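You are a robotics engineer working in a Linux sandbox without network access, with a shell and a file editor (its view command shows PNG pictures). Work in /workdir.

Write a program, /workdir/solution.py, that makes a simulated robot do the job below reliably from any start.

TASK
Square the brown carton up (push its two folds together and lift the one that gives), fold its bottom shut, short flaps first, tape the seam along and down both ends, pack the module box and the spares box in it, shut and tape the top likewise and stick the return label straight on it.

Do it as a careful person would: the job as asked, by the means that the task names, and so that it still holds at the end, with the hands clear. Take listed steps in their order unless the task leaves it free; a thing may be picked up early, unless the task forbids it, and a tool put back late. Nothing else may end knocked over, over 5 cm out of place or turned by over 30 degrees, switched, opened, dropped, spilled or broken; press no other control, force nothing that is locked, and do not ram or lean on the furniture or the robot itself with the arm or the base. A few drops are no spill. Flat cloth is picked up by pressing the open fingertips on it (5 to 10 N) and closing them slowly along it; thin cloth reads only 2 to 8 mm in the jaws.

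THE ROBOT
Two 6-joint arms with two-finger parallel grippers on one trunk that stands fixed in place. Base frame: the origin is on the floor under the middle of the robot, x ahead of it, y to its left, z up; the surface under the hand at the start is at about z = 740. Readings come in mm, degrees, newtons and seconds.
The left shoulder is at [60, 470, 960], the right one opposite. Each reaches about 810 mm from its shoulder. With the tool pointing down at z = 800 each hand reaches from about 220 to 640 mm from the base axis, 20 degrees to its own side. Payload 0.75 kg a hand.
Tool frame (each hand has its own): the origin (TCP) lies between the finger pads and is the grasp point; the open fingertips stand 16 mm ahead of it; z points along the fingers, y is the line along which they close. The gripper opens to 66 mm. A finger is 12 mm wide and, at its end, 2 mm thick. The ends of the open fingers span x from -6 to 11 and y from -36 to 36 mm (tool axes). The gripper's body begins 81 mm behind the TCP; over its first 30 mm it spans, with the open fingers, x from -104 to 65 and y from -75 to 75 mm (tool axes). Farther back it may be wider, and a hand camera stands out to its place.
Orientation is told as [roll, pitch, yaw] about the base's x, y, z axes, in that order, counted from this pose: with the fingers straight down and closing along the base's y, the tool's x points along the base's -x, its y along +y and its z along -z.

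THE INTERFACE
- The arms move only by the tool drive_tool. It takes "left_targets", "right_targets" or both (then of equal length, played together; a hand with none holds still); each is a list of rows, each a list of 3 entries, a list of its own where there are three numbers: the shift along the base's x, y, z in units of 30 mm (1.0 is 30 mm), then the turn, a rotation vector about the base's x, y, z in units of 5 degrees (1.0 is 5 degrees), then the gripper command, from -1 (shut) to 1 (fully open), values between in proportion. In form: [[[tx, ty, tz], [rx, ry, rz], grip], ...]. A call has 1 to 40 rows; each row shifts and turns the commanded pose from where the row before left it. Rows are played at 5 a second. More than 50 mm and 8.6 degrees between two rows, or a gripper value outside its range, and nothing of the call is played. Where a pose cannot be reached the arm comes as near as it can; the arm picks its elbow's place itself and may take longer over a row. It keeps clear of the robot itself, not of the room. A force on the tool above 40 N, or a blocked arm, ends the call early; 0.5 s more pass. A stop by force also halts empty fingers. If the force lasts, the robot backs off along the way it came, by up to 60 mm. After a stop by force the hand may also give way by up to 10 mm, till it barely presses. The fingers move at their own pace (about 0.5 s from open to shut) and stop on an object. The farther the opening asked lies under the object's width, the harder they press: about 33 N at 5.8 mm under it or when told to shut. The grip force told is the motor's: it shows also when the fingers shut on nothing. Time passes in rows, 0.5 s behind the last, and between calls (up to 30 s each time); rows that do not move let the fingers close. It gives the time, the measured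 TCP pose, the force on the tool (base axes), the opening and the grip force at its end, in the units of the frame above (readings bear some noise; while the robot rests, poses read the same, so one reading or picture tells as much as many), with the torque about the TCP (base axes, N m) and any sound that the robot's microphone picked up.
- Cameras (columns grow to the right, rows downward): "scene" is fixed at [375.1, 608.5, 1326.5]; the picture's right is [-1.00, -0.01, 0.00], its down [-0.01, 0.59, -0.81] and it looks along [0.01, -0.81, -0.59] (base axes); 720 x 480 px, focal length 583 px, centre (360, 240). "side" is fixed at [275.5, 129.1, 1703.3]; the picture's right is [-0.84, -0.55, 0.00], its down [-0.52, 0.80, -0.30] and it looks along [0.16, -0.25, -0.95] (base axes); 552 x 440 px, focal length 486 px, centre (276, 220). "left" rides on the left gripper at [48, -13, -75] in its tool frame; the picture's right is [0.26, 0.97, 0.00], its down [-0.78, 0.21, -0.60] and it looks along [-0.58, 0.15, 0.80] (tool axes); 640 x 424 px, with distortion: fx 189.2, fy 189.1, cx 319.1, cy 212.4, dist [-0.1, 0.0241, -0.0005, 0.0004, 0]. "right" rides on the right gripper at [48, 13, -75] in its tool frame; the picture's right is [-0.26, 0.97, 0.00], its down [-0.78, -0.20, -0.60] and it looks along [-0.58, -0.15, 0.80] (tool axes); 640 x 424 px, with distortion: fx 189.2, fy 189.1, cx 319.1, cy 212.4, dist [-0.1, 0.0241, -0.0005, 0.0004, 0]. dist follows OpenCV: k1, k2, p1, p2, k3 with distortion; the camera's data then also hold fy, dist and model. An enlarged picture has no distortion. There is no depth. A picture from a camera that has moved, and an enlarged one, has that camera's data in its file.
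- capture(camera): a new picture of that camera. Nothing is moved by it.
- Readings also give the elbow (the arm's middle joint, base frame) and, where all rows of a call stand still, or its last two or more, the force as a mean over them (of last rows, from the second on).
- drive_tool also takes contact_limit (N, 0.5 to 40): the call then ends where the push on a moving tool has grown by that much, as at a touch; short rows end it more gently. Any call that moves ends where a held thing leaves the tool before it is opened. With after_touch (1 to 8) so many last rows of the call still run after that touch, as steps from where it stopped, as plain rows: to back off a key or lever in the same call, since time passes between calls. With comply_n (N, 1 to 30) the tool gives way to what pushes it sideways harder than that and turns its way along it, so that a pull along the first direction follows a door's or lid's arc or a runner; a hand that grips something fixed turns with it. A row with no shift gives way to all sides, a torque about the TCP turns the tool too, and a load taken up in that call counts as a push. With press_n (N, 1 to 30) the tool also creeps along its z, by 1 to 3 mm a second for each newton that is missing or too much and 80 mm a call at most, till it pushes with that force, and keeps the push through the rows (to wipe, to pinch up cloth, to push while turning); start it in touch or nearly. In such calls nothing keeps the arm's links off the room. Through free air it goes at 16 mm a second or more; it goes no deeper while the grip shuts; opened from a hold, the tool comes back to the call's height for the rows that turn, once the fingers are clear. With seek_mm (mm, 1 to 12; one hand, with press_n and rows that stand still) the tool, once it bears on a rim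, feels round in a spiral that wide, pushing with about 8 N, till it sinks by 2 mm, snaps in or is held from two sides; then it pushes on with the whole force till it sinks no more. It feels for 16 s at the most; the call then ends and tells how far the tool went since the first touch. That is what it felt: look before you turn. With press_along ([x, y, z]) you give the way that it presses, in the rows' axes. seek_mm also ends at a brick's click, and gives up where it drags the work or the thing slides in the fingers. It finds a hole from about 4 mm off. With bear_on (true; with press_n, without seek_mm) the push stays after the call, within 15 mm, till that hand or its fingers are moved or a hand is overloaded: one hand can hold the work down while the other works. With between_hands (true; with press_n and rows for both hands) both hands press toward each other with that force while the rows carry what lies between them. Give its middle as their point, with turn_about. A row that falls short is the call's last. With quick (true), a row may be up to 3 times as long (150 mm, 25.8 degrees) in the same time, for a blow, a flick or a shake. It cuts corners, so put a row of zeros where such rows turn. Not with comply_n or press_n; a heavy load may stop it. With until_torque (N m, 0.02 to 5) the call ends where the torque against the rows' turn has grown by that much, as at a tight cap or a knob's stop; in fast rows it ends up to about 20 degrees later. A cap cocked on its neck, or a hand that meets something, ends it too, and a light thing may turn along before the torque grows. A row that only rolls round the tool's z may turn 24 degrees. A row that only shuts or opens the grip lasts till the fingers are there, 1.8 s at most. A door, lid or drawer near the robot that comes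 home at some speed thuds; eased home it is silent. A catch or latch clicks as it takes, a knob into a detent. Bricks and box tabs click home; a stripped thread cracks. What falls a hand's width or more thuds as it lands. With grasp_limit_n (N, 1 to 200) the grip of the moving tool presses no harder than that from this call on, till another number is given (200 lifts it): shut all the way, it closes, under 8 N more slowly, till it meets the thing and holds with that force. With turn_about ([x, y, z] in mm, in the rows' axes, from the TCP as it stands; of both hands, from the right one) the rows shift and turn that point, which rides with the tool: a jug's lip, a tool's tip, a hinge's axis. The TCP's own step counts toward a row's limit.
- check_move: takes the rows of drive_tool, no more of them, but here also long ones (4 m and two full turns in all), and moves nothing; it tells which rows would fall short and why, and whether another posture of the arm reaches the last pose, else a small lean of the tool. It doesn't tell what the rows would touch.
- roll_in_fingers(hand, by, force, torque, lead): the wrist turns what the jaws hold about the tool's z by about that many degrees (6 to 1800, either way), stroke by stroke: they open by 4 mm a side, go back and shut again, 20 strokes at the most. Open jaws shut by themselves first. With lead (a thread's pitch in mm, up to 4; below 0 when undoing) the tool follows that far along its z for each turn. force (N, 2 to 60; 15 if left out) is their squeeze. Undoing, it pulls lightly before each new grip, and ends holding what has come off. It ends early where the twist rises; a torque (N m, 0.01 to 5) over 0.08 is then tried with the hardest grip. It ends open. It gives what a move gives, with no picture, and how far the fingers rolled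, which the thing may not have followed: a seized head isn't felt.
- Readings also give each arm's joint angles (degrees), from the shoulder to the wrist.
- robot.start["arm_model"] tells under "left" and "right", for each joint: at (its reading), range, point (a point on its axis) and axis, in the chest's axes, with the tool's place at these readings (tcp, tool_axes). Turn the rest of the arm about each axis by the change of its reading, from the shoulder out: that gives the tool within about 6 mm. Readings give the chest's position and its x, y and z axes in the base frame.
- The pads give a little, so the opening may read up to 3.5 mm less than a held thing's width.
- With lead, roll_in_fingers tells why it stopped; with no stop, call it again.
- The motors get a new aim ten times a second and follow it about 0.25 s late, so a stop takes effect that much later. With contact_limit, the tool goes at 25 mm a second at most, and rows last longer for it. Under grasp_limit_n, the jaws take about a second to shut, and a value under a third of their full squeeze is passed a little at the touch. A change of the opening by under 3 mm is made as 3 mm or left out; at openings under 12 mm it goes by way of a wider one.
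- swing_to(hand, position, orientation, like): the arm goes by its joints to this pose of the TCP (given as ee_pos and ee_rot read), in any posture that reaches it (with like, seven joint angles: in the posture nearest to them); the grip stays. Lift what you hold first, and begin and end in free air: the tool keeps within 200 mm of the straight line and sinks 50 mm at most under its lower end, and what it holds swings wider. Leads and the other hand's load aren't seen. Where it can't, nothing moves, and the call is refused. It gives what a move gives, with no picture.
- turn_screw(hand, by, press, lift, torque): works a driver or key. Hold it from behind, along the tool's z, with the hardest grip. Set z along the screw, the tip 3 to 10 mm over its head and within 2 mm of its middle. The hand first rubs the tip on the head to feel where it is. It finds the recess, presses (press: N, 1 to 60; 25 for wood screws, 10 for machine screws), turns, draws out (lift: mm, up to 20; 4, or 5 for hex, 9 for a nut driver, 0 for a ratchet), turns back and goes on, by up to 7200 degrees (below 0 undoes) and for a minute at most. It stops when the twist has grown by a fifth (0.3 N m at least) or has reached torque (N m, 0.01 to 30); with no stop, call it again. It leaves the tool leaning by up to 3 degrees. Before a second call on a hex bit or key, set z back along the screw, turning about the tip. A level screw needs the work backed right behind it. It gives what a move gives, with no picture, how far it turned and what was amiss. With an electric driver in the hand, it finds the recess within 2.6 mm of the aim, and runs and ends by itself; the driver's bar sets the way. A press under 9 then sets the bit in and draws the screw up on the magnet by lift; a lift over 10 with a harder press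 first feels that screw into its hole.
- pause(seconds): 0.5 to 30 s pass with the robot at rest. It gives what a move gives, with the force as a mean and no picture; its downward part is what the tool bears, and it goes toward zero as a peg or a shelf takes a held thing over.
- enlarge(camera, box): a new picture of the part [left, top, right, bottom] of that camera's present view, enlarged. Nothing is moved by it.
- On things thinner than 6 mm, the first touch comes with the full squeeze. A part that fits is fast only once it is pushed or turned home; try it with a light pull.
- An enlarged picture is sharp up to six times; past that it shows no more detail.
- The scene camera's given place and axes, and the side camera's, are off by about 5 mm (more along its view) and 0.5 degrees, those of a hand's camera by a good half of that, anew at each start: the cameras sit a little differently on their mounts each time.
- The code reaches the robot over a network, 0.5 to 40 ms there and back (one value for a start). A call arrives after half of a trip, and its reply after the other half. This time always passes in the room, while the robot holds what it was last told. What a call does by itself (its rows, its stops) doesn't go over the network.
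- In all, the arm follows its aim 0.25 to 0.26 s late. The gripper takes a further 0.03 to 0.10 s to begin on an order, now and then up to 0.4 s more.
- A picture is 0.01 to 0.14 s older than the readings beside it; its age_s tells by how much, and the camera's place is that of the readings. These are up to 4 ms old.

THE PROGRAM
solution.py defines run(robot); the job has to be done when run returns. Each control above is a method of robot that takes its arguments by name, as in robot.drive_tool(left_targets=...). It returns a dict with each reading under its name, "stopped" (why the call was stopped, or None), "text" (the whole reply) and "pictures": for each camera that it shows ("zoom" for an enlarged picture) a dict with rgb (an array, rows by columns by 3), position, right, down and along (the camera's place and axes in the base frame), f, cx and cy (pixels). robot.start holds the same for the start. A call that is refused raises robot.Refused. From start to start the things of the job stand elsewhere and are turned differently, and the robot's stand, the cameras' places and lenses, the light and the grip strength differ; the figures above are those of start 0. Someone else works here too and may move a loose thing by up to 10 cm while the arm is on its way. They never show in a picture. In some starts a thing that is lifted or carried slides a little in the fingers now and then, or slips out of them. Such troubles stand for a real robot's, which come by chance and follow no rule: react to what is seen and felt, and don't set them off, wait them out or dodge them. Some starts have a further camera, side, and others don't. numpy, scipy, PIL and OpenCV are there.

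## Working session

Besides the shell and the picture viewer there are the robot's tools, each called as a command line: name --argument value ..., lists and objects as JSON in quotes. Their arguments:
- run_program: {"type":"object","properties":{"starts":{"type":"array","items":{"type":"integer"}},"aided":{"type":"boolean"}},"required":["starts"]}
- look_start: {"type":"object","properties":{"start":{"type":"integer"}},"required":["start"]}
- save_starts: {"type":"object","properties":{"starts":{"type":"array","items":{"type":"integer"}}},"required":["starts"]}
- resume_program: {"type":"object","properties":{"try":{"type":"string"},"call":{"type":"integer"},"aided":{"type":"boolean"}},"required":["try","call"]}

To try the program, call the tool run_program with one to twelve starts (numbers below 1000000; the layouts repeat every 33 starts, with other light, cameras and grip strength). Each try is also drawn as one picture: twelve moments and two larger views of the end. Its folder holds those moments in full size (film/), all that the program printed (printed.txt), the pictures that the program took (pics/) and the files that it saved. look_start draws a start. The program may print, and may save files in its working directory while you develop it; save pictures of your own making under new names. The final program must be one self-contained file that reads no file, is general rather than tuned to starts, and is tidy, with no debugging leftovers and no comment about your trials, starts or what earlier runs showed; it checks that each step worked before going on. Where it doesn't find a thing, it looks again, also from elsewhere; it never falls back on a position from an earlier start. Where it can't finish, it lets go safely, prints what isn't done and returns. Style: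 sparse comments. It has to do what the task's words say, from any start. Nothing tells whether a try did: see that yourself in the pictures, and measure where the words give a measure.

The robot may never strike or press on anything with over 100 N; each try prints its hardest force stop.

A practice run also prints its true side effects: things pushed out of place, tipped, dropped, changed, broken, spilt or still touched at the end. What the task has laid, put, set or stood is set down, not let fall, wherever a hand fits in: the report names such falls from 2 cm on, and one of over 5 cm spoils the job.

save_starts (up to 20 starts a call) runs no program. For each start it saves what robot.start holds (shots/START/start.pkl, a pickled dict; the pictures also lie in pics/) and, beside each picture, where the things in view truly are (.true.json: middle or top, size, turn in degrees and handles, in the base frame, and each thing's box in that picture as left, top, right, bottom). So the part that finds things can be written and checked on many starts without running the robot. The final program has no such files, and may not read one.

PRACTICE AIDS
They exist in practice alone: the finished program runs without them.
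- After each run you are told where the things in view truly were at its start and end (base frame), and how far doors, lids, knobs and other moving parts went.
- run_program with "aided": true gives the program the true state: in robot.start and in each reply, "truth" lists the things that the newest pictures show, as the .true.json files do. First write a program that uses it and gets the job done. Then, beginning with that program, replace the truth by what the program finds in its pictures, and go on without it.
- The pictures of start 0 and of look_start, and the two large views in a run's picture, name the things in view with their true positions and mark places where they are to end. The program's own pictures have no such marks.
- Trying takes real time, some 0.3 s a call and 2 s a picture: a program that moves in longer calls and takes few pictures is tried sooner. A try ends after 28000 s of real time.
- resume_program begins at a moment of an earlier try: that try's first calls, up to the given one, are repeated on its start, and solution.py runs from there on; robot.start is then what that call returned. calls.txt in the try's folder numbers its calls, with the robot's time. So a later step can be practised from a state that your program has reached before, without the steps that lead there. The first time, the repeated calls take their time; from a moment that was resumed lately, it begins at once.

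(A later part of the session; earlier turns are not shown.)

View /tmp/m.png

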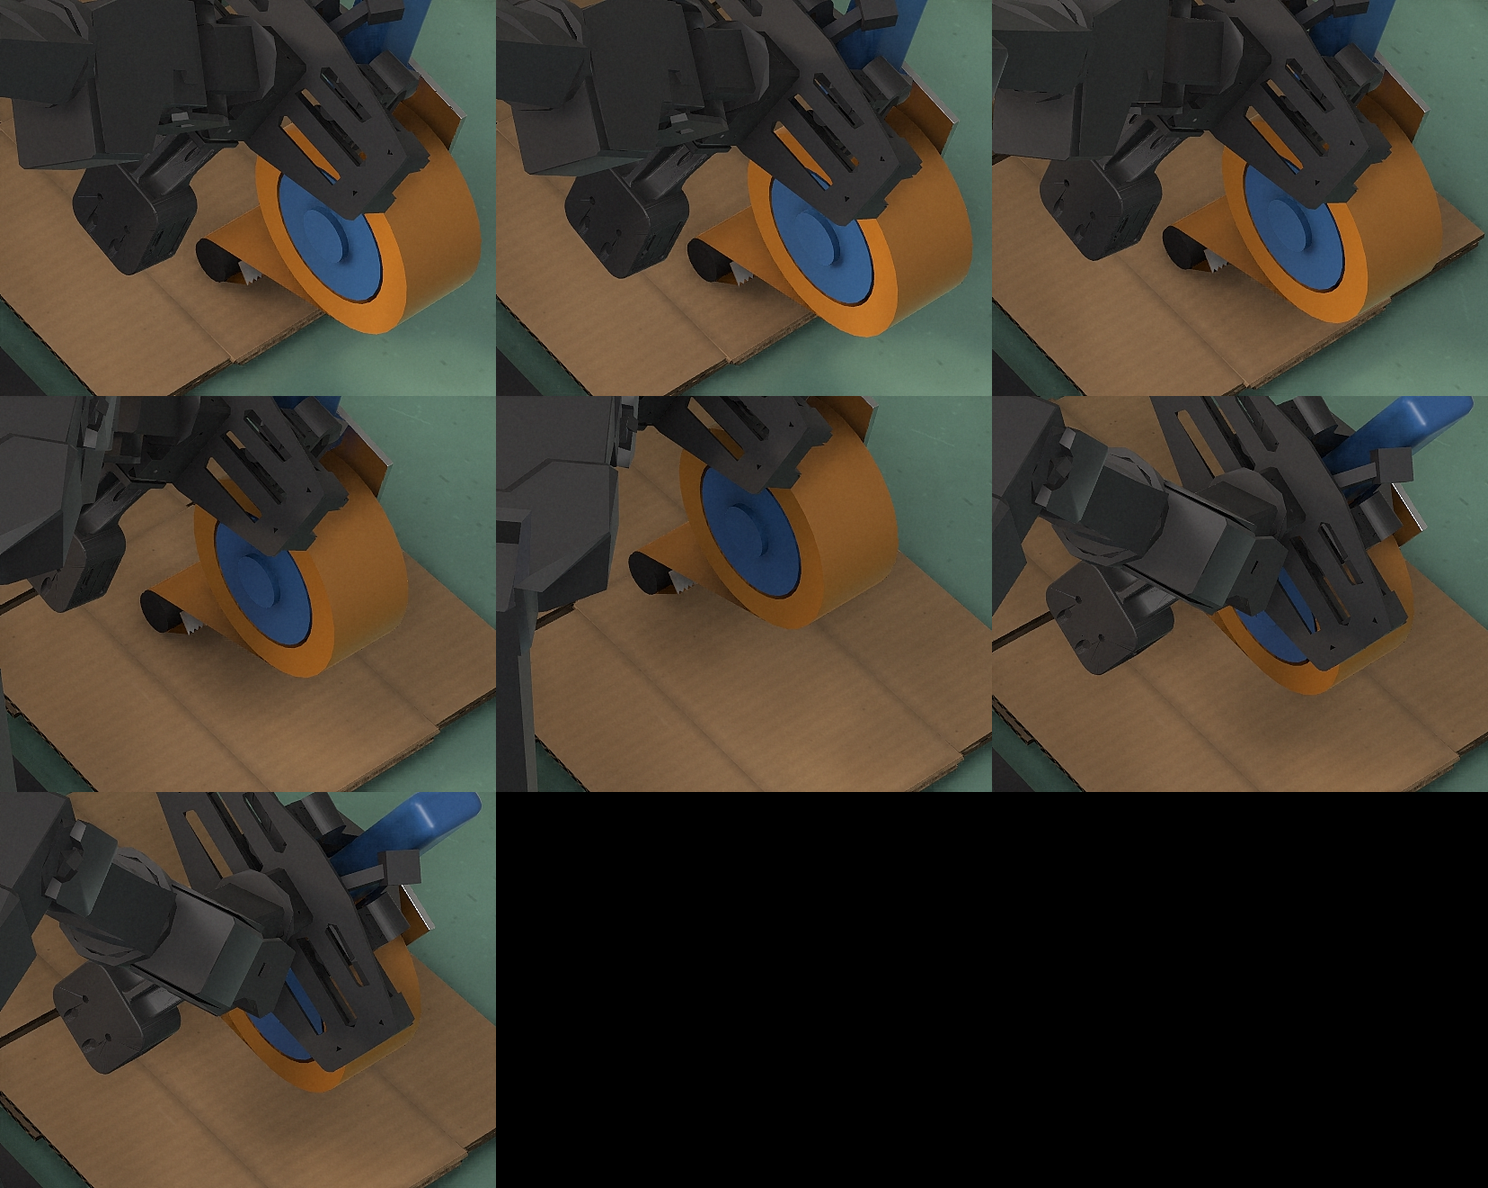

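```bash
cd /workdir; ls; ls dev runs; cat dev/lib1.py
```

```text
__pycache__
dev
mont.py
pics
runs
shots
solution.py
start0
dev:
an_cal.py
an_cal2.py
an_cal3.py
an_col.py
an_id.py
an_id2.py
an_id3.py
an_k.py
build.sh
dbg.py
gun0.py
lib0.py
lib1.py
rect.py
resume.py
see.sh
state.py
t_cal.py
t_g.py
t_g2.py
t_id.py
t_k.py
t_sq.py
t_sq2.py
vis0.py

runs:
003_start6
004_start1
005_start28
006_start27
006_start28
007_start28
008_start28
009_start28
010_start28
011_start28
012_start28
013_start28
014_start27
014_start28
015_start28
016_start28
017_start28
018_start28
019_start28
020_start28
021_start28
022_start28
023_start28
024_start28
025_start28
import numpy as np, cv2, json, pickle, time
from scipy.spatial.transform import Rotation as Rot, Slerp
from scipy.optimize import least_squares
from scipy.ndimage import map_coordinates
A = np.array
HANDS = ('left', 'right')
TABLE = 740.0
DOWN = np.diag([-1.0, 1.0, -1.0])
EX, EY, EZ = np.eye(3)

def unit(v):
    v = np.asarray(v, float)
    return v / np.linalg.norm(v)
def rv(v):
    return Rot.from_rotvec(np.radians(np.asarray(v, float))).as_matrix()
def vr(R):
    return np.degrees(Rot.from_matrix(R).as_rotvec())
def rz(a): return rv([0, 0, a])
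def ry(a): return rv([0, a, 0])
def rx(a): return rv([a, 0, 0])
def tf(p=(0, 0, 0), R=None):
    T = np.eye(4)
    T[:3, 3] = p
    if R is not None: T[:3, :3] = R
    return T
def inv(T): return tf(-T[:3, :3].T @ T[:3, 3], T[:3, :3].T)
def at(T, p): return np.asarray(p, float) @ T[:3, :3].T + T[:3, 3]
def wrap(a, period=360.0): return (a + period / 2) % period - period / 2
def axes(z, y):
    z = unit(z); y = unit(np.asarray(y, float) - z * np.dot(y, z))
    return np.column_stack([np.cross(y, z), y, z])
def blend(T0, T1, s):
    return tf(T0[:3, 3] + s * (T1[:3, 3] - T0[:3, 3]), rv(s * vr(T1[:3, :3] @ T0[:3, :3].T)) @ T0[:3, :3])
def read_pose(r, h):
    return tf(r[h + '_ee_pos'], Rot.from_euler('xyz', r[h + '_ee_rot'], degrees=True).as_matrix() @ DOWN)

SH = {'left': A([60., 470, 960]), 'right': A([60., -470, 960])}
SG = {'left': -1, 'right': 1}
L1, L2, L3, A0 = np.hypot(300, 60), 300., 200., np.degrees(np.arctan2(60, 300))
LIM = A([[-175, 175], [-104, 70], [2, 178], [-175, 175], [-105, 126], [-175, 175]], float)
def chain(h, q):
    s = SG[h]
    R = rz(s * q[0]); P = [SH[h], SH[h]]; ax = [s * EZ, R[:, 1]]
    R = R @ ry(q[1]); e = SH[h] + R @ A([60., 0, 300]); P.append(e); ax.append(R[:, 1])
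    R = R @ ry(q[2]); w = e + L2 * R[:, 2]; P.append(w); ax.append(s * R[:, 2])
    R = R @ rz(s * q[3]); P.append(w); ax.append(R[:, 1])
    R = R @ ry(q[4]); P.append(w); ax.append(s * R[:, 2])
    R = R @ rz(s * q[5])
    return tf(w + L3 * R[:, 2], R), A(P), A(ax)
def fk(h, q): return chain(h, q)[0]
def jac(h, q):
    T, P, ax = chain(h, q)
    return np.vstack([np.cross(ax, T[:3, 3] - P).T, ax.T])
def ik(h, T, flip=False):
    s = SG[h]
    w = T[:3, 3] - L3 * T[:3, 2] - SH[h]
    d = np.linalg.norm(w)
    if d > L1 + L2 - 0.5: return None
    hd = np.degrees(np.arctan2(w[1], w[0]))
    el = np.degrees(np.arctan2(np.hypot(w[0], w[1]), w[2]))
    a = np.degrees(np.arccos((L1**2 + d**2 - L2**2) / (2 * L1 * d)))
    b = np.degrees(np.arccos((L1**2 + L2**2 - d**2) / (2 * L1 * L2)))
    q2 = el - a - A0; q3 = 180 - b + A0
    M = (rz(hd) @ ry(q2 + q3)).T @ T[:3, :3]
    q5 = np.degrees(np.arccos(np.clip(M[2, 2], -1, 1)))
    q4 = np.degrees(np.arctan2(M[1, 2], M[0, 2])); q6 = np.degrees(np.arctan2(M[2, 1], -M[2, 0]))
    if flip: q4, q5, q6 = wrap(q4 + 180), -q5, wrap(q6 + 180)
    return A([s * hd, q2, q3, s * q4, q5, s * q6])
def joints(r, h): return np.delete(A(r[h + '_joint angles'], float), 2)
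def margin(h, T, flip=False):
    q = ik(h, T, flip)
    if q is None: return -99
    return min(np.min(q - LIM[:, 0]), np.min(LIM[:, 1] - q), q[2] - A0 - 5)

class View:
    def __init__(s, p):
        s.rgb = p['rgb']; s.f = p['f']; s.fy = p.get('fy', p['f']); s.c = A([p['cx'], p['cy']], float)
        s.dist = p.get('dist')
        R = Rot.from_matrix(np.column_stack([p['right'], p['down'], p['along']])).as_matrix()
        s.T = tf(p['position'], R)
    def project(s, X, T=None):
        T = s.T if T is None else T
        d = (np.asarray(X, float) - T[:3, 3]) @ T[:3, :3]
        x = d[..., :2] / np.maximum(d[..., 2:], 1e-3)
        if s.dist is not None:
            k1, k2, p1, p2, k3 = s.dist
            r2 = np.minimum((x**2).sum(-1, keepdims=True), 9.0); a, b = x[..., :1], x[..., 1:]
            x = x * (1 + r2 * (k1 + r2 * (k2 + r2 * k3))) + np.concatenate([2 * p1 * a * b + p2 * (r2 + 2 * a * a), p1 * (r2 + 2 * b * b) + 2 * p2 * a * b], -1)
        return x * [s.f, s.fy] + s.c
    def rays(s, uv, T=None):
        T = s.T if T is None else T
        uv = np.asarray(uv, float)
        x = (uv - s.c) / [s.f, s.fy]
        if s.dist is not None:
            x = cv2.undistortPointsIter(x.reshape(-1, 1, 2), np.eye(3), np.asarray(s.dist, float), None, None, (3, 30, 1e-8)).reshape(x.shape)
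        return np.concatenate([x, np.ones_like(x[..., :1])], -1) @ T[:3, :3].T
    def on_plane(s, uv, z, T=None):
        T = s.T if T is None else T
        d = s.rays(uv, T)
        return T[:3, 3] + d * (z - T[2, 3]) / d[..., 2:]


def tool(p, head, tilt=0., roll=0.):
    """Fingertips at p, leaning so that they point toward heading `head`; roll turns about the fingers."""
    R = rz(head) @ ry(-tilt) @ rz(roll) @ DOWN
    return tf(A(p, float) - 16 * R[:, 2], R)
def tip(T): return at(T, [0, 0, 16])


STIFF = np.radians([77, 265, 227, 45, 55, 20])
DRAG = A([0.15, 0.42, 0.4, 0.12, 0.12, 0.2])
def lead(h, q, push, load):
    """Joint offsets that make up for the arm's own sag, a carried load and a push at the fingertips."""
    T, P, ax = chain(h, q)
    def torque(p, F, n=6): return (ax * np.cross(p - P, F)).sum(1) * (np.arange(6) < n) / 1000
    return (torque(P[2], 3 * EZ, 2) + torque(P[3], 6.5 * EZ, 3) + torque(tip(T), push) + torque(at(T, load[1]), load[0] * EZ)) / STIFF

class Bot:
    KEEP = ('cmd', 'raw', 'way', 'push', 'load', 'grip', 'n', 'dq', 'memo')
    def __init__(s, robot, dq=None, state=None):
        s.r = robot; s.last = robot.start; s.n = 0; s.log = []; s.memo = {}
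        s.dq = dq or {h: np.zeros(6) for h in HANDS}
        s.cmd = {h: s.pose(h) for h in HANDS}
        s.raw = {h: tf(read_pose(s.last, h)[:3, 3] + [1, 0, 7.5], DOWN) for h in HANDS}
        s.way = {h: np.zeros(6) for h in HANDS}
        s.push = {h: np.zeros(3) for h in HANDS}
        s.load = {h: (0, np.zeros(3)) for h in HANDS}
        s.grip = {h: 1.0 for h in HANDS}
        s.out = open('log.txt', 'w'); s.truth = {}
        if state: s.__dict__.update(state)
    def say(s, *a):
        print(f'[{s.n}]', *a, file=s.out, flush=True)
    def pose(s, h):
        q = joints(s.last, h)
        return fk(h, q + s.dq[h]) @ inv(fk(h, q)) @ read_pose(s.last, h)
    def angles(s, h, T):
        q = ik(h, T, joints(s.last, h)[4] < 0)
        if q is None: raise ValueError(f'{h} cannot reach {T[:3, 3].round()}')
        return q
    def force(s, h): return A(s.last[h + '_contact_force'])
    def width(s, h): return s.last[h + '_gripper_width']
    def call(s, name, **k):
        s.n += 1
        r = getattr(s.r, name)(**k)
        if 'left_ee_pos' in r: s.last = r
        return r
    def record(s, tag, r):
        s.log.append(dict(tag=tag, n=s.n, r=r, state=pickle.loads(pickle.dumps({k: getattr(s, k) for k in s.KEEP}))))
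    def save(s): pickle.dump(s.log, open('log.pkl', 'wb'))
    def look(s, cam, tag='', box=None):
        r = s.call('capture', camera=cam) if box is None else s.call('enlarge', camera=cam, box=box)
        s.now = {t['name']: t for t in r.get('truth', [])}
        s.truth.update(s.now)
        s.record(tag or cam, {**s.last, **r})
        v = View(list(r['pictures'].values())[0])
        if tag: cv2.imwrite(f'{s.n:03d}_{tag}.png', v.rgb[..., ::-1])
        return v
    def report(s):
        o = []
        for n, t in s.now.items():
            if n == 'brown carton': o.append(f"C{A(t['centre']).astype(int)} y{t['yaw']:.0f} t{t['tilt']}")
            elif 'carton' in n and 'now' in t and not ('wall' in n and 'back' in n): o.append(''.join(w[0] for w in n.split()[2:4]) + f"={t['now']:.0f}")
            elif "gun" in n or 'tape' in n: o.append(f"{n}{A(t['centre']).astype(int)} y{t.get('yaw')} t{t.get('tilt')}")
        s.say('TRUE', ' '.join(sorted(o)))
    def snap(s, tag, cam='scene', centre=None, size=220):
        box = None
        if centre is not None:
            v = s.fixed[cam]; u = v.project(centre); H, W = v.rgb.shape[:2]
            w = min(size * v.f / np.linalg.norm(A(centre) - v.T[:3, 3]), H / 2)
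            u = np.clip(u, [w, w], [W - w, H - w])
            box = [int(u[0] - w), int(u[1] - w * H / W), int(u[0] + w), int(u[1] + w * H / W)]
        v = s.look(cam, tag, box); s.report()
        return v
    def go(s, left=None, right=None, gl=None, gr=None, fl=None, fr=None, step=30., turn=6., hold=0, rows=1, **k):
        paths = {h: (p if isinstance(p, list) else [p]) for h, p in zip(HANDS, (left, right)) if p is not None}
        push = dict(s.push)
        for h, g, f in zip(HANDS, (gl, gr), (fl, fr)):
            if g is not None: s.grip[h] = g
            if f is not None: push[h] = A(f, float)
            if h not in paths and (g is not None or f is not None): paths[h] = [s.cmd[h]]
        m = max(len(p) for p in paths.values())
        paths = {h: [s.cmd[h]] + p + [p[-1]] * (m - len(p)) for h, p in paths.items()}
        seq = {h: [] for h in paths}
        for i in range(m):
            n = rows
            for p in paths.values():
                n = max(n, np.linalg.norm(p[i + 1][:3, 3] - p[i][:3, 3]) / step, np.linalg.norm(vr(p[i + 1][:3, :3] @ p[i][:3, :3].T)) / turn)
            n = int(np.ceil(n - 1e-6))
            for h, p in paths.items(): seq[h] += [blend(p[i], p[i + 1], (j + 1) / n) for j in range(n)]
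        for h, p in seq.items():
            p = [(T, s.push[h] + (push[h] - s.push[h]) * (i + 1) / len(p)) for i, T in enumerate(p)]
            seq[h] = p + p[-1:] * hold
        for i in range(0, len(next(iter(seq.values()))), 36):
            out = {}
            for h in seq:
                out[h] = []
                for T, F in seq[h][i:i + 36]:
                    q = s.angles(h, T)
                    s.way[h] = np.clip(s.way[h] + (q - s.angles(h, s.cmd[h])) / 0.2, -1, 1)
                    out[h].append(fk(h, q - s.dq[h] + lead(h, q, F, s.load[h]) + DRAG * s.way[h]))
                    s.cmd[h] = T; s.push[h] = F
            targets = {h + '_targets': [] for h in out}
            for Us in zip(*out.values()):
                d = {h: (U[:3, 3] - s.raw[h][:3, 3], vr(U[:3, :3] @ s.raw[h][:3, :3].T)) for h, U in zip(out, Us)}
                n = int(max(max(np.linalg.norm(a) / 49, np.linalg.norm(b) / 8.4) for a, b in d.values())) + 1
                for h, U in zip(out, Us):
                    targets[h + '_targets'] += [[(d[h][0] / 30 / n).tolist(), (d[h][1] / 5 / n).tolist(), float(s.grip[h])]] * n
                    s.raw[h] = U
            r = s.call('drive_tool', **targets, **k)
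            extra = [f'{a}: {b}'[:150] for a, b in r.items() if not any(w in a for w in ('_ee_', 'contact_force', 'moment', 'gripper_width', 'grip_force', 'joint', 'elbow', 'chest', 'text', 'clock', 'truth', 'pictures', 'mean force', 'so far', 'stopped in')) and b is not None]
            s.say(' | '.join(f"{h[0]} {tip(s.pose(h)).round(0)} e{(tip(s.pose(h)) - tip(s.cmd[h])).round(0)} {np.linalg.norm(vr(s.pose(h)[:3, :3] @ s.cmd[h][:3, :3].T)):.0f}d F{s.force(h).round(0)} w{r[h + '_gripper_width']}" for h in seq).replace('. ', ' ').replace('.]', ']').replace('  ', ' '), *extra)
            if r['stopped']:
                for h in seq: s.cmd[h] = s.pose(h); s.raw[h] = read_pose(r, h); s.push[h] = np.zeros(3)
            s.record('go', r)
            if r['stopped']: break
        return r
    def settle(s, *hs, tol=1.0, n=3):
        for i in range(n):
            off = [h for h in hs if np.linalg.norm(tip(s.cmd[h]) - tip(s.pose(h))) > tol or np.linalg.norm(vr(s.pose(h)[:3, :3] @ s.cmd[h][:3, :3].T)) > tol]
            if not off: break
            for h in off:
                e = s.angles(h, s.cmd[h]) - s.angles(h, s.pose(h))
                turn = (np.abs(e) > 0.12) & (np.abs(e) < 3)
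                s.raw[h] = fk(h, s.angles(h, s.raw[h]) - e * np.where(turn & (e * s.way[h] < 0), 0.5, 1))
                s.way[h] = np.where(turn, np.sign(e), s.way[h])
            s.go(**{h: s.cmd[h] for h in off}, hold=1)
    def shift(s, h, d, **k):
        return s.go(**{h: tf(d) @ s.cmd[h]}, **k)
np.set_printoptions(suppress=True, linewidth=200)
DQ28 = {'left': A([-0.1, 0.6, -0.9, -0.6, 1.5, 1.5]), 'right': A([-0.5, -0.2, 0, 1.4, 0.4, 1.2])}
def run(robot):
    b = Bot(robot, DQ28, STATE)
    if not STATE: b.fixed = {c: View(p) for c, p in robot.start['pictures'].items()}
    try: main(b)
    finally: b.save()
STATE = None
def zoom(b, h, P, w, tag, v=None):
    v = v or b.look(h)
    u = v.project(P)
    return b.look(h, tag, [int(u[0] - w), int(u[1] - w * .66), int(u[0] + w), int(u[1] + w * .66)])
def eye(P, dist, head, tilt, roll=0.):
    """Tool pose whose camera sees P from `dist` away, looking toward `head` at `tilt` from the vertical."""
    R = rz(head) @ ry(-tilt) @ rz(roll) @ DOWN
    d = R[:, 2]
    R = R @ ry(14)
    return tf(A(P, float) - dist * d - R @ A([48., 0, -75]), R)
```

```bash
cd /workdir/dev; cat gun0.py t_sq.py t_g2.py build.sh resume.py see.sh
```

```text
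ROLLER = A([141.5, -51, 0])
def gun_pose(p, head, lean):
    R = rz(head) @ ry(-lean) @ np.column_stack([-EZ, -EX, EY * 0 + np.cross(-EZ, -EX)])
    return tf(A(p, float) - R @ ROLLER, R)
def gun_in_hand(b):
    t = b.truth['blue tape gun']; Ti = inv(b.pose('right'))
    c, h = at(Ti, t['centre']), at(Ti, t['handles'][0])
    a = np.degrees(np.arctan2(c[2] - h[2], -(c[0] - h[0])))
    G = tf(c, ry(a) @ DOWN)
    b.say('in hand', round(a, 1), at(inv(G), [0, 0, 0]).round(0), 'handle miss', (at(G, [-93, -16, 0]) - h).round(1))
    return G
def pick_gun(b, G):
    T = G @ tf([-44, -16, -3], ry(-33) @ DOWN)
    b.go(right=[tf([0, 0, 120]) @ T, tf([-10, 0, 45]) @ T], gr=0.5)
    b.settle('right')
    b.go(right=T, step=10, hold=1); b.settle('right')
    b.go(gr=-1, hold=4)
    b.load['right'] = (4.5, at(inv(T) @ G, [30, 0, 0]))
    b.shift('right', [0, 0, 150], step=15, hold=2)
    b.look('right', 'g'); b.report()
    return gun_in_hand(b)

def main(b):
    C = tf([358.5, -160, 740], rz(-90.2)); ex = C[:3, 0]
    mid = at(C, [60, 0, 50])
    L = lambda x, z: tool(at(C, [x, 0, z]), -90, 30, 90)
    Rr = lambda x, z, t=35: tool(at(C, [x, 0, z]), 90, t, -90)
    b.go(left=L(-125, 150), right=Rr(265, 150), gl=-1, gr=-1)
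    b.go(left=L(-108, 20), right=Rr(255, 25))
    b.settle('left', 'right')
    b.go(left=L(-108, 0), right=Rr(250, 8.5), step=4, hold=1)
    b.go(fl=-8 * EZ, rows=3, hold=1)
    def see():
        b.snap('a', 'side', centre=mid, size=260)
    b.go(right=Rr(242, 8.5), step=4, hold=1)
    b.settle('right', tol=0.7)
    b.go(right=Rr(236, 8.5), step=4, hold=1)
    zoom(b, 'right', at(C, [236, 0, 5]), 50, 'r')
    b.go(fl=6 * ex - 8 * EZ, fr=-6 * ex, rows=5, hold=1)
    b.go(right=Rr(233, 26), step=4, hold=1)
    see()
    for f in (12, 16, 20, 23, 26, 29, 32):
        b.go(fl=f * .7 * ex - 8 * EZ, fr=-f * ex, rows=3, hold=2)
        see()
        if b.truth['brown carton left wall']['now'] > 5: break
    zoom(b, 'right', at(C, [233, 0, 25]), 50, 'r')

def main(b):
    b.look('left'); H = gun_in_hand(b)
    Tg = lambda y, z, lean: gun_pose([360, y, z], 90, lean) @ inv(H)
    def see(y):
        b.snap('g', 'side', centre=[360, y, 790], size=130); gun_in_hand(b); b.say('M', b.last['right_moment'], [n for n in b.now if 'carton' not in n])
    b.go(left=[tool([360, -80, 900], -70, 20, 0), tool([360, -80, 770], -70, 20, 0)], gl=1)
    b.go(left=tool([360, -80, 748], -70, 20, 0), fl=[0, 0, -10], step=5)
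    b.go(right=Tg(-350, 790, 10)); b.settle('right')
    b.go(right=Tg(-350, 765, 10), step=5); see(-350)
    b.go(fr=[0, 0, -6], rows=3, hold=1); see(-350)
    b.go(right=Tg(-320, 765, 10), step=5); see(-330)
    b.go(right=Tg(-260, 765, 10), step=10); see(-300)
    b.go(right=Tg(-230, 795, 10), fr=[0, 0, 0], step=10); see(-280)
    b.go(right=[Tg(-220, 795, a) for a in (20, 30, 40)], step=10); see(-280)
    b.go(right=[Tg(-215, 795, a) for a in (45, 50, 55, 60)], step=10); see(-280)
#!/bin/bash
cd /workdir/dev; cat "$@" > /workdir/solution.py; python3 -m py_compile /workdir/solution.py
# usage: resume.py run call  -> writes state.py
import sys,pickle,base64,numpy as np
run,n=sys.argv[1],int(sys.argv[2])
L=pickle.load(open(f'/workdir/runs/{run}/log.pkl','rb'))
e=[e for e in L if e['n']<=n][-1]; st=dict(e['state']); st['n']=n
start=int(run.split('start')[1])
d=pickle.load(open(f'/workdir/shots/{start}/start.pkl','rb'))
fx={c:{k:(v if k!='rgb' else v.shape) for k,v in p.items()} for c,p in d['pictures'].items()}
open('/workdir/dev/state.py','w').write(f"\nimport base64\nSTATE = pickle.loads(base64.b64decode({base64.b64encode(pickle.dumps(st))!r}))\nSTATE['fixed'] = {{c: View({{**p, 'rgb': np.zeros(p['rgb'], np.uint8)}}) for c, p in pickle.loads(base64.b64decode({base64.b64encode(pickle.dumps(fx))!r})).items()}}\n")
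#!/bin/bash
# usage: see.sh [cols] [scale] [glob] : log + montage of the newest run
d=$(ls -d /workdir/runs/* | tail -1); echo $d; cut -c1-260 $d/log.txt | tail -${TAIL:-60}
ls $d/${3:-[0-9]*_*.png} >/dev/null 2>&1 && python3 /workdir/mont.py /tmp/m.png ${1:-3} ${2:-0.7} $d/${3:-[0-9]*_*.png}
```

```bash
cd /workdir; python3 - <<'E'
import json
t=json.load(open('shots/28/pics/000_scene.true.json'))
print(json.dumps(t)[:7000])
E
ls shots/28 shots/28/pics; cat runs/025_start28/printed.txt; ls runs/025_start28; cat runs/025_start28/log.txt
```

```text
{"time_s": 0.0, "things": [{"name": "brown carton", "centre": [359.0, -160.0, 742.0], "size": [200.0, 96.0, 4.0], "yaw": -90.0, "tilt": 0, "foot_top_z": [740.0, 743.0]}, {"name": "module box", "centre": [288.0, 29.0, 755.0], "size": [160.0, 52.0, 30.0], "yaw": 1.0, "tilt": 0, "foot_top_z": [740.0, 770.0], "box": [181, 195, 284, 252]}, {"name": "brown carton inside", "top": [317.0, -160.0, 813.0], "size": [188.0, 128.0], "yaw": -90.0}, {"name": "spares box", "centre": [296.0, 159.0, 756.0], "size": [95.0, 50.0, 32.0], "yaw": -97.0, "tilt": 0, "foot_top_z": [740.0, 772.0], "box": [202, 154, 238, 203]}, {"name": "return label", "centre": [446.0, 105.0, 815.0], "size": [64.0, 100.0, 0.0], "yaw": -68.0, "tilt": 0, "foot_top_z": [814.0, 816.0], "box": [272, 130, 328, 167]}, {"name": "label feeder", "centre": [477.0, 117.0, 777.0], "size": [120.0, 118.0, 75.0], "yaw": -68.0, "tilt": 0, "foot_top_z": [740.0, 815.0], "box": [276, 125, 364, 199]}, {"name": "brown carton back wall", "centre": [358.0, -300.0, 751.0], "moves": "turns", "axis": [-1.0, 0.01, 0.0], "pivot": [357.0, -400.0, 749.0], "now": 178.0, "shut_open": [90.0, 0.0], "box": [289, 297, 413, 437]}, {"name": "brown carton left wall", "centre": [359.0, -130.0, 748.0], "moves":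 "turns", "axis": [-1.0, 0.01, 0.0], "pivot": [359.0, -200.0, 749.0], "now": 2.0, "shut_open": [90.0, 0.0], "box": [265, 241, 349, 316]}, {"name": "brown carton back bottom flap", "centre": [274.0, -300.0, 751.0], "handles": [[247.0, -332.0, 751.0]], "moves": "turns", "axis": [-0.01, -1.0, 0.0], "pivot": [310.0, -300.0, 751.0], "now": 0.0, "shut_open": [90.0, 0.0], "box": [242, 319, 340, 456]}, {"name": "brown carton back top flap", "centre": [442.0, -301.0, 751.0], "handles": [[469.0, -301.0, 751.0]], "moves": "turns", "axis": [0.01, 1.0, 0.0], "pivot": [406.0, -300.0, 751.0], "now": 0.0, "shut_open": [90.0, 0.0], "box": [353, 284, 461, 406]}, {"name": "brown carton right wall", "centre": [358.0, -330.0, 744.0], "moves": "turns", "axis": [-1.0, 0.01, 0.0], "pivot": [358.0, -260.0, 743.0], "now": 2.0, "shut_open": [90.0, 0.0], "box": [344, 411, 410, 437]}, {"name": "brown carton front bottom flap", "centre": [275.0, -160.0, 742.0], "handles": [[248.0, -127.0, 742.0]], "moves": "turns", "axis": [0.01, 1.0, 0.0], "pivot": [311.0, -160.0, 742.0], "now": 0.0, "shut_open": [90.0, 0.0], "box": [220, 271, 289, 368]}, {"name": "brown carton left bottom flap", "centre": [279.0, -130.0, 748.0], "handles": [[252.0, -152.0, 749.0]], "moves": "turns", "axis": [-0.01, -1.0, 0.03], "pivot": [315.0, -130.0, 748.0], "now": 0.0, "shut_open": [90.0, 0.0], "box": [222, 257, 292, 331]}, {"name": "power socket", "centre": [325.0, 310.0, 749.0], "size": [28.0, 16.0, 18.0], "yaw": 3.0, "tilt": 0, "foot_top_z": [740.0, 758.0], "box": [208, 128, 225, 143]}, {"name": "guide pin", "centre": [390.0, 310.0, 753.0], "size": [15.0, 15.0, 26.0], "yaw": -87.0, "tilt": 0, "foot_top_z": [740.0, 766.0], "box": [243, 121, 252, 135]}, {"name": "brown carton front top flap", "centre": [443.0, -161.0, 742.0], "handles":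 [[470.0, -161.0, 742.0]], "moves": "turns", "axis": [-0.01, -1.0, 0.0], "pivot": [407.0, -161.0, 742.0], "now": 0.0, "shut_open": [90.0, 0.0], "box": [352, 232, 393, 298]}]}
shots/28:
pics
start.pkl

shots/28/pics:
000_left.json
000_left.png
000_left.true.json
000_right.json
000_right.png
000_right.true.json
000_scene.json
000_scene.png
000_scene.true.json
000_side.json
000_side.png
000_side.true.json
025_g.png
027_g.png
029_g.png
031_g.png
033_g.png
035_g.png
037_g.png
calls.txt
film
film.png
log.pkl
log.txt
pics
printed.txt
solution.py
[17] in hand 36.8 [-43. -18.  -4.] handle miss [-0.3  1.2  0.3]
[18] l [359 -81 771] e[-1 -1 1] 1d F[ 0 -2 3] w66.0
[19] l [356 -76 748] e[-4 4 0] 1d F[-1 5 21] w66.0
[20] r [ 378 -414 957] e[ 1 -1 0] 1d F[0 2 1] w22.0
[21] r [ 378 -415 956] e[ 1 -2 -0] 1d F[ 8 1 -1] w22.0
[22] r [ 377 -412 958] e[-0 1 2] 1d F[ 8 -1 -2] w22.0
[23] r [ 376 -414 955] e[-1 -1 -2] 1d F[-7 -3 -6] w22.0
[24] r [ 376 -415 932] e[-1 -2 1] 1d F[ 1 -2 1] w22.0
[25] TRUE blue tape gun[ 360 -427  896] y90.0 t90 bt=0 fb=0 ft=0 lb=0 lt=0 lw=2 rb=-0 rt=-0 rw=2
[25] in hand 37.2 [-43. -18.  -4.] handle miss [-1.2  1.1  0.9]
[25] M [0.21, 0.16, 0.13] ['module box', 'spares box', 'return label', 'blue tape gun', 'label feeder']
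[26] r [ 375 -415 930] e[-2 -2 -2] 1d F[ 3 -1 4] w22.0
[27] TRUE blue tape gun[ 358 -426  894] y89.0 t90 bt=0 fb=0 ft=0 lb=0 lt=0 lw=2 rb=-0 rt=-0 rw=2
[27] in hand 37.2 [-43. -17.  -4.] handle miss [-0.5  0.3  0.4]
[27] M [0.44, -0.12, -0.09] ['module box', 'spares box', 'return label', 'blue tape gun', 'label feeder']
[28] r [ 375 -385 929] e[-3 -1 -2] 2d F[-3 -5 1] w22.0
[29] TRUE bb=0 blue tape gun[ 357 -395  893] y92.0 t89 bt=0 fb=0 ft=0 lb=0 lt=0 lw=2 rb=-0 rt=-0 rw=2
[29] in hand 37.1 [-43. -17.  -4.] handle miss [-0.5  0.1  0.4]
[29] M [0.48, 0.09, 0.21] ['module box', 'spares box', 'return label', 'blue tape gun']
[30] r [ 375 -325 931] e[-2 -1 -1] 1d F[-3 -6 2] w22.0
[31] TRUE bb=0 blue tape gun[ 358 -336  894] y91.0 t90 bt=0 fb=0 ft=0 lb=0 lt=0 lw=2 rb=-0 rt=-0 rw=2
[31] in hand 37.5 [-44. -18.  -4.] handle miss [-0.4  1.   0.3]
[31] M [0.45, 0.13, 0.28] ['module box', 'spares box', 'return label', 'blue tape gun']
[32] r [ 375 -294 959] e[-2 -1 -3] 1d F[ 2  0 -10] w22.0
[33] TRUE C[ 360 -162  742] y-90 t0 bb=0 blue tape gun[ 358 -306  923] y91.0 t90 bt=0 fb=0 ft=0 lb=0 lt=0 lw=2 rw=2
[33] in hand 37.2 [-43. -17.  -5.] handle miss [-0.4  1.   0.3]
[33] M [0.16, -0.02, 0.23] ['module box', 'spares box', 'return label', 'blue tape gun', 'label feeder']
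[34] r [ 376 -340 924] e[-1 18 17] 9d F[0 2 4] w22.0 right hand out of reach, approached as far as the arm can: row 9 (row 9: joint 4 at its end (1 is at the shoulder); short by 10.0 mm and 3.0 degrees)
[35] TRUE bb=0 blue tape gun[ 360 -337  886] y89.0 t91 bt=0 fb=0 ft=0 lb=0 lt=0 lw=2 rb=-0 rt=-0 rw=2
[35] in hand 37.4 [-44. -17.  -4.] handle miss [-1.   0.1  0.8]
[35] M [-0.15, 0.28, -0.02] ['module box', 'spares box', 'return label', 'blue tape gun']
[36] r [ 375 -341 923] e[-2 42 69] 28d F[ 1 -1 1] w22.0 right hand out of reach, approached as far as the arm can: row 1 (row 1: joint 4 at its end (1 is at the shoulder); short by 6.0 mm and 2.0 degrees)
[37] TRUE bb=0 blue tape gun[ 359 -338  885] y89.0 t91 bt=0 fb=0 ft=0 lb=0 lt=0 lw=2 rb=-0 rt=-0 rw=2
[37] in hand 37.0 [-43. -17.  -4.] handle miss [-0.9  1.   0.7]
[37] M [-0.16, 0.16, 0.06] ['module box', 'spares box', 'return label', 'blue tape gun']
```

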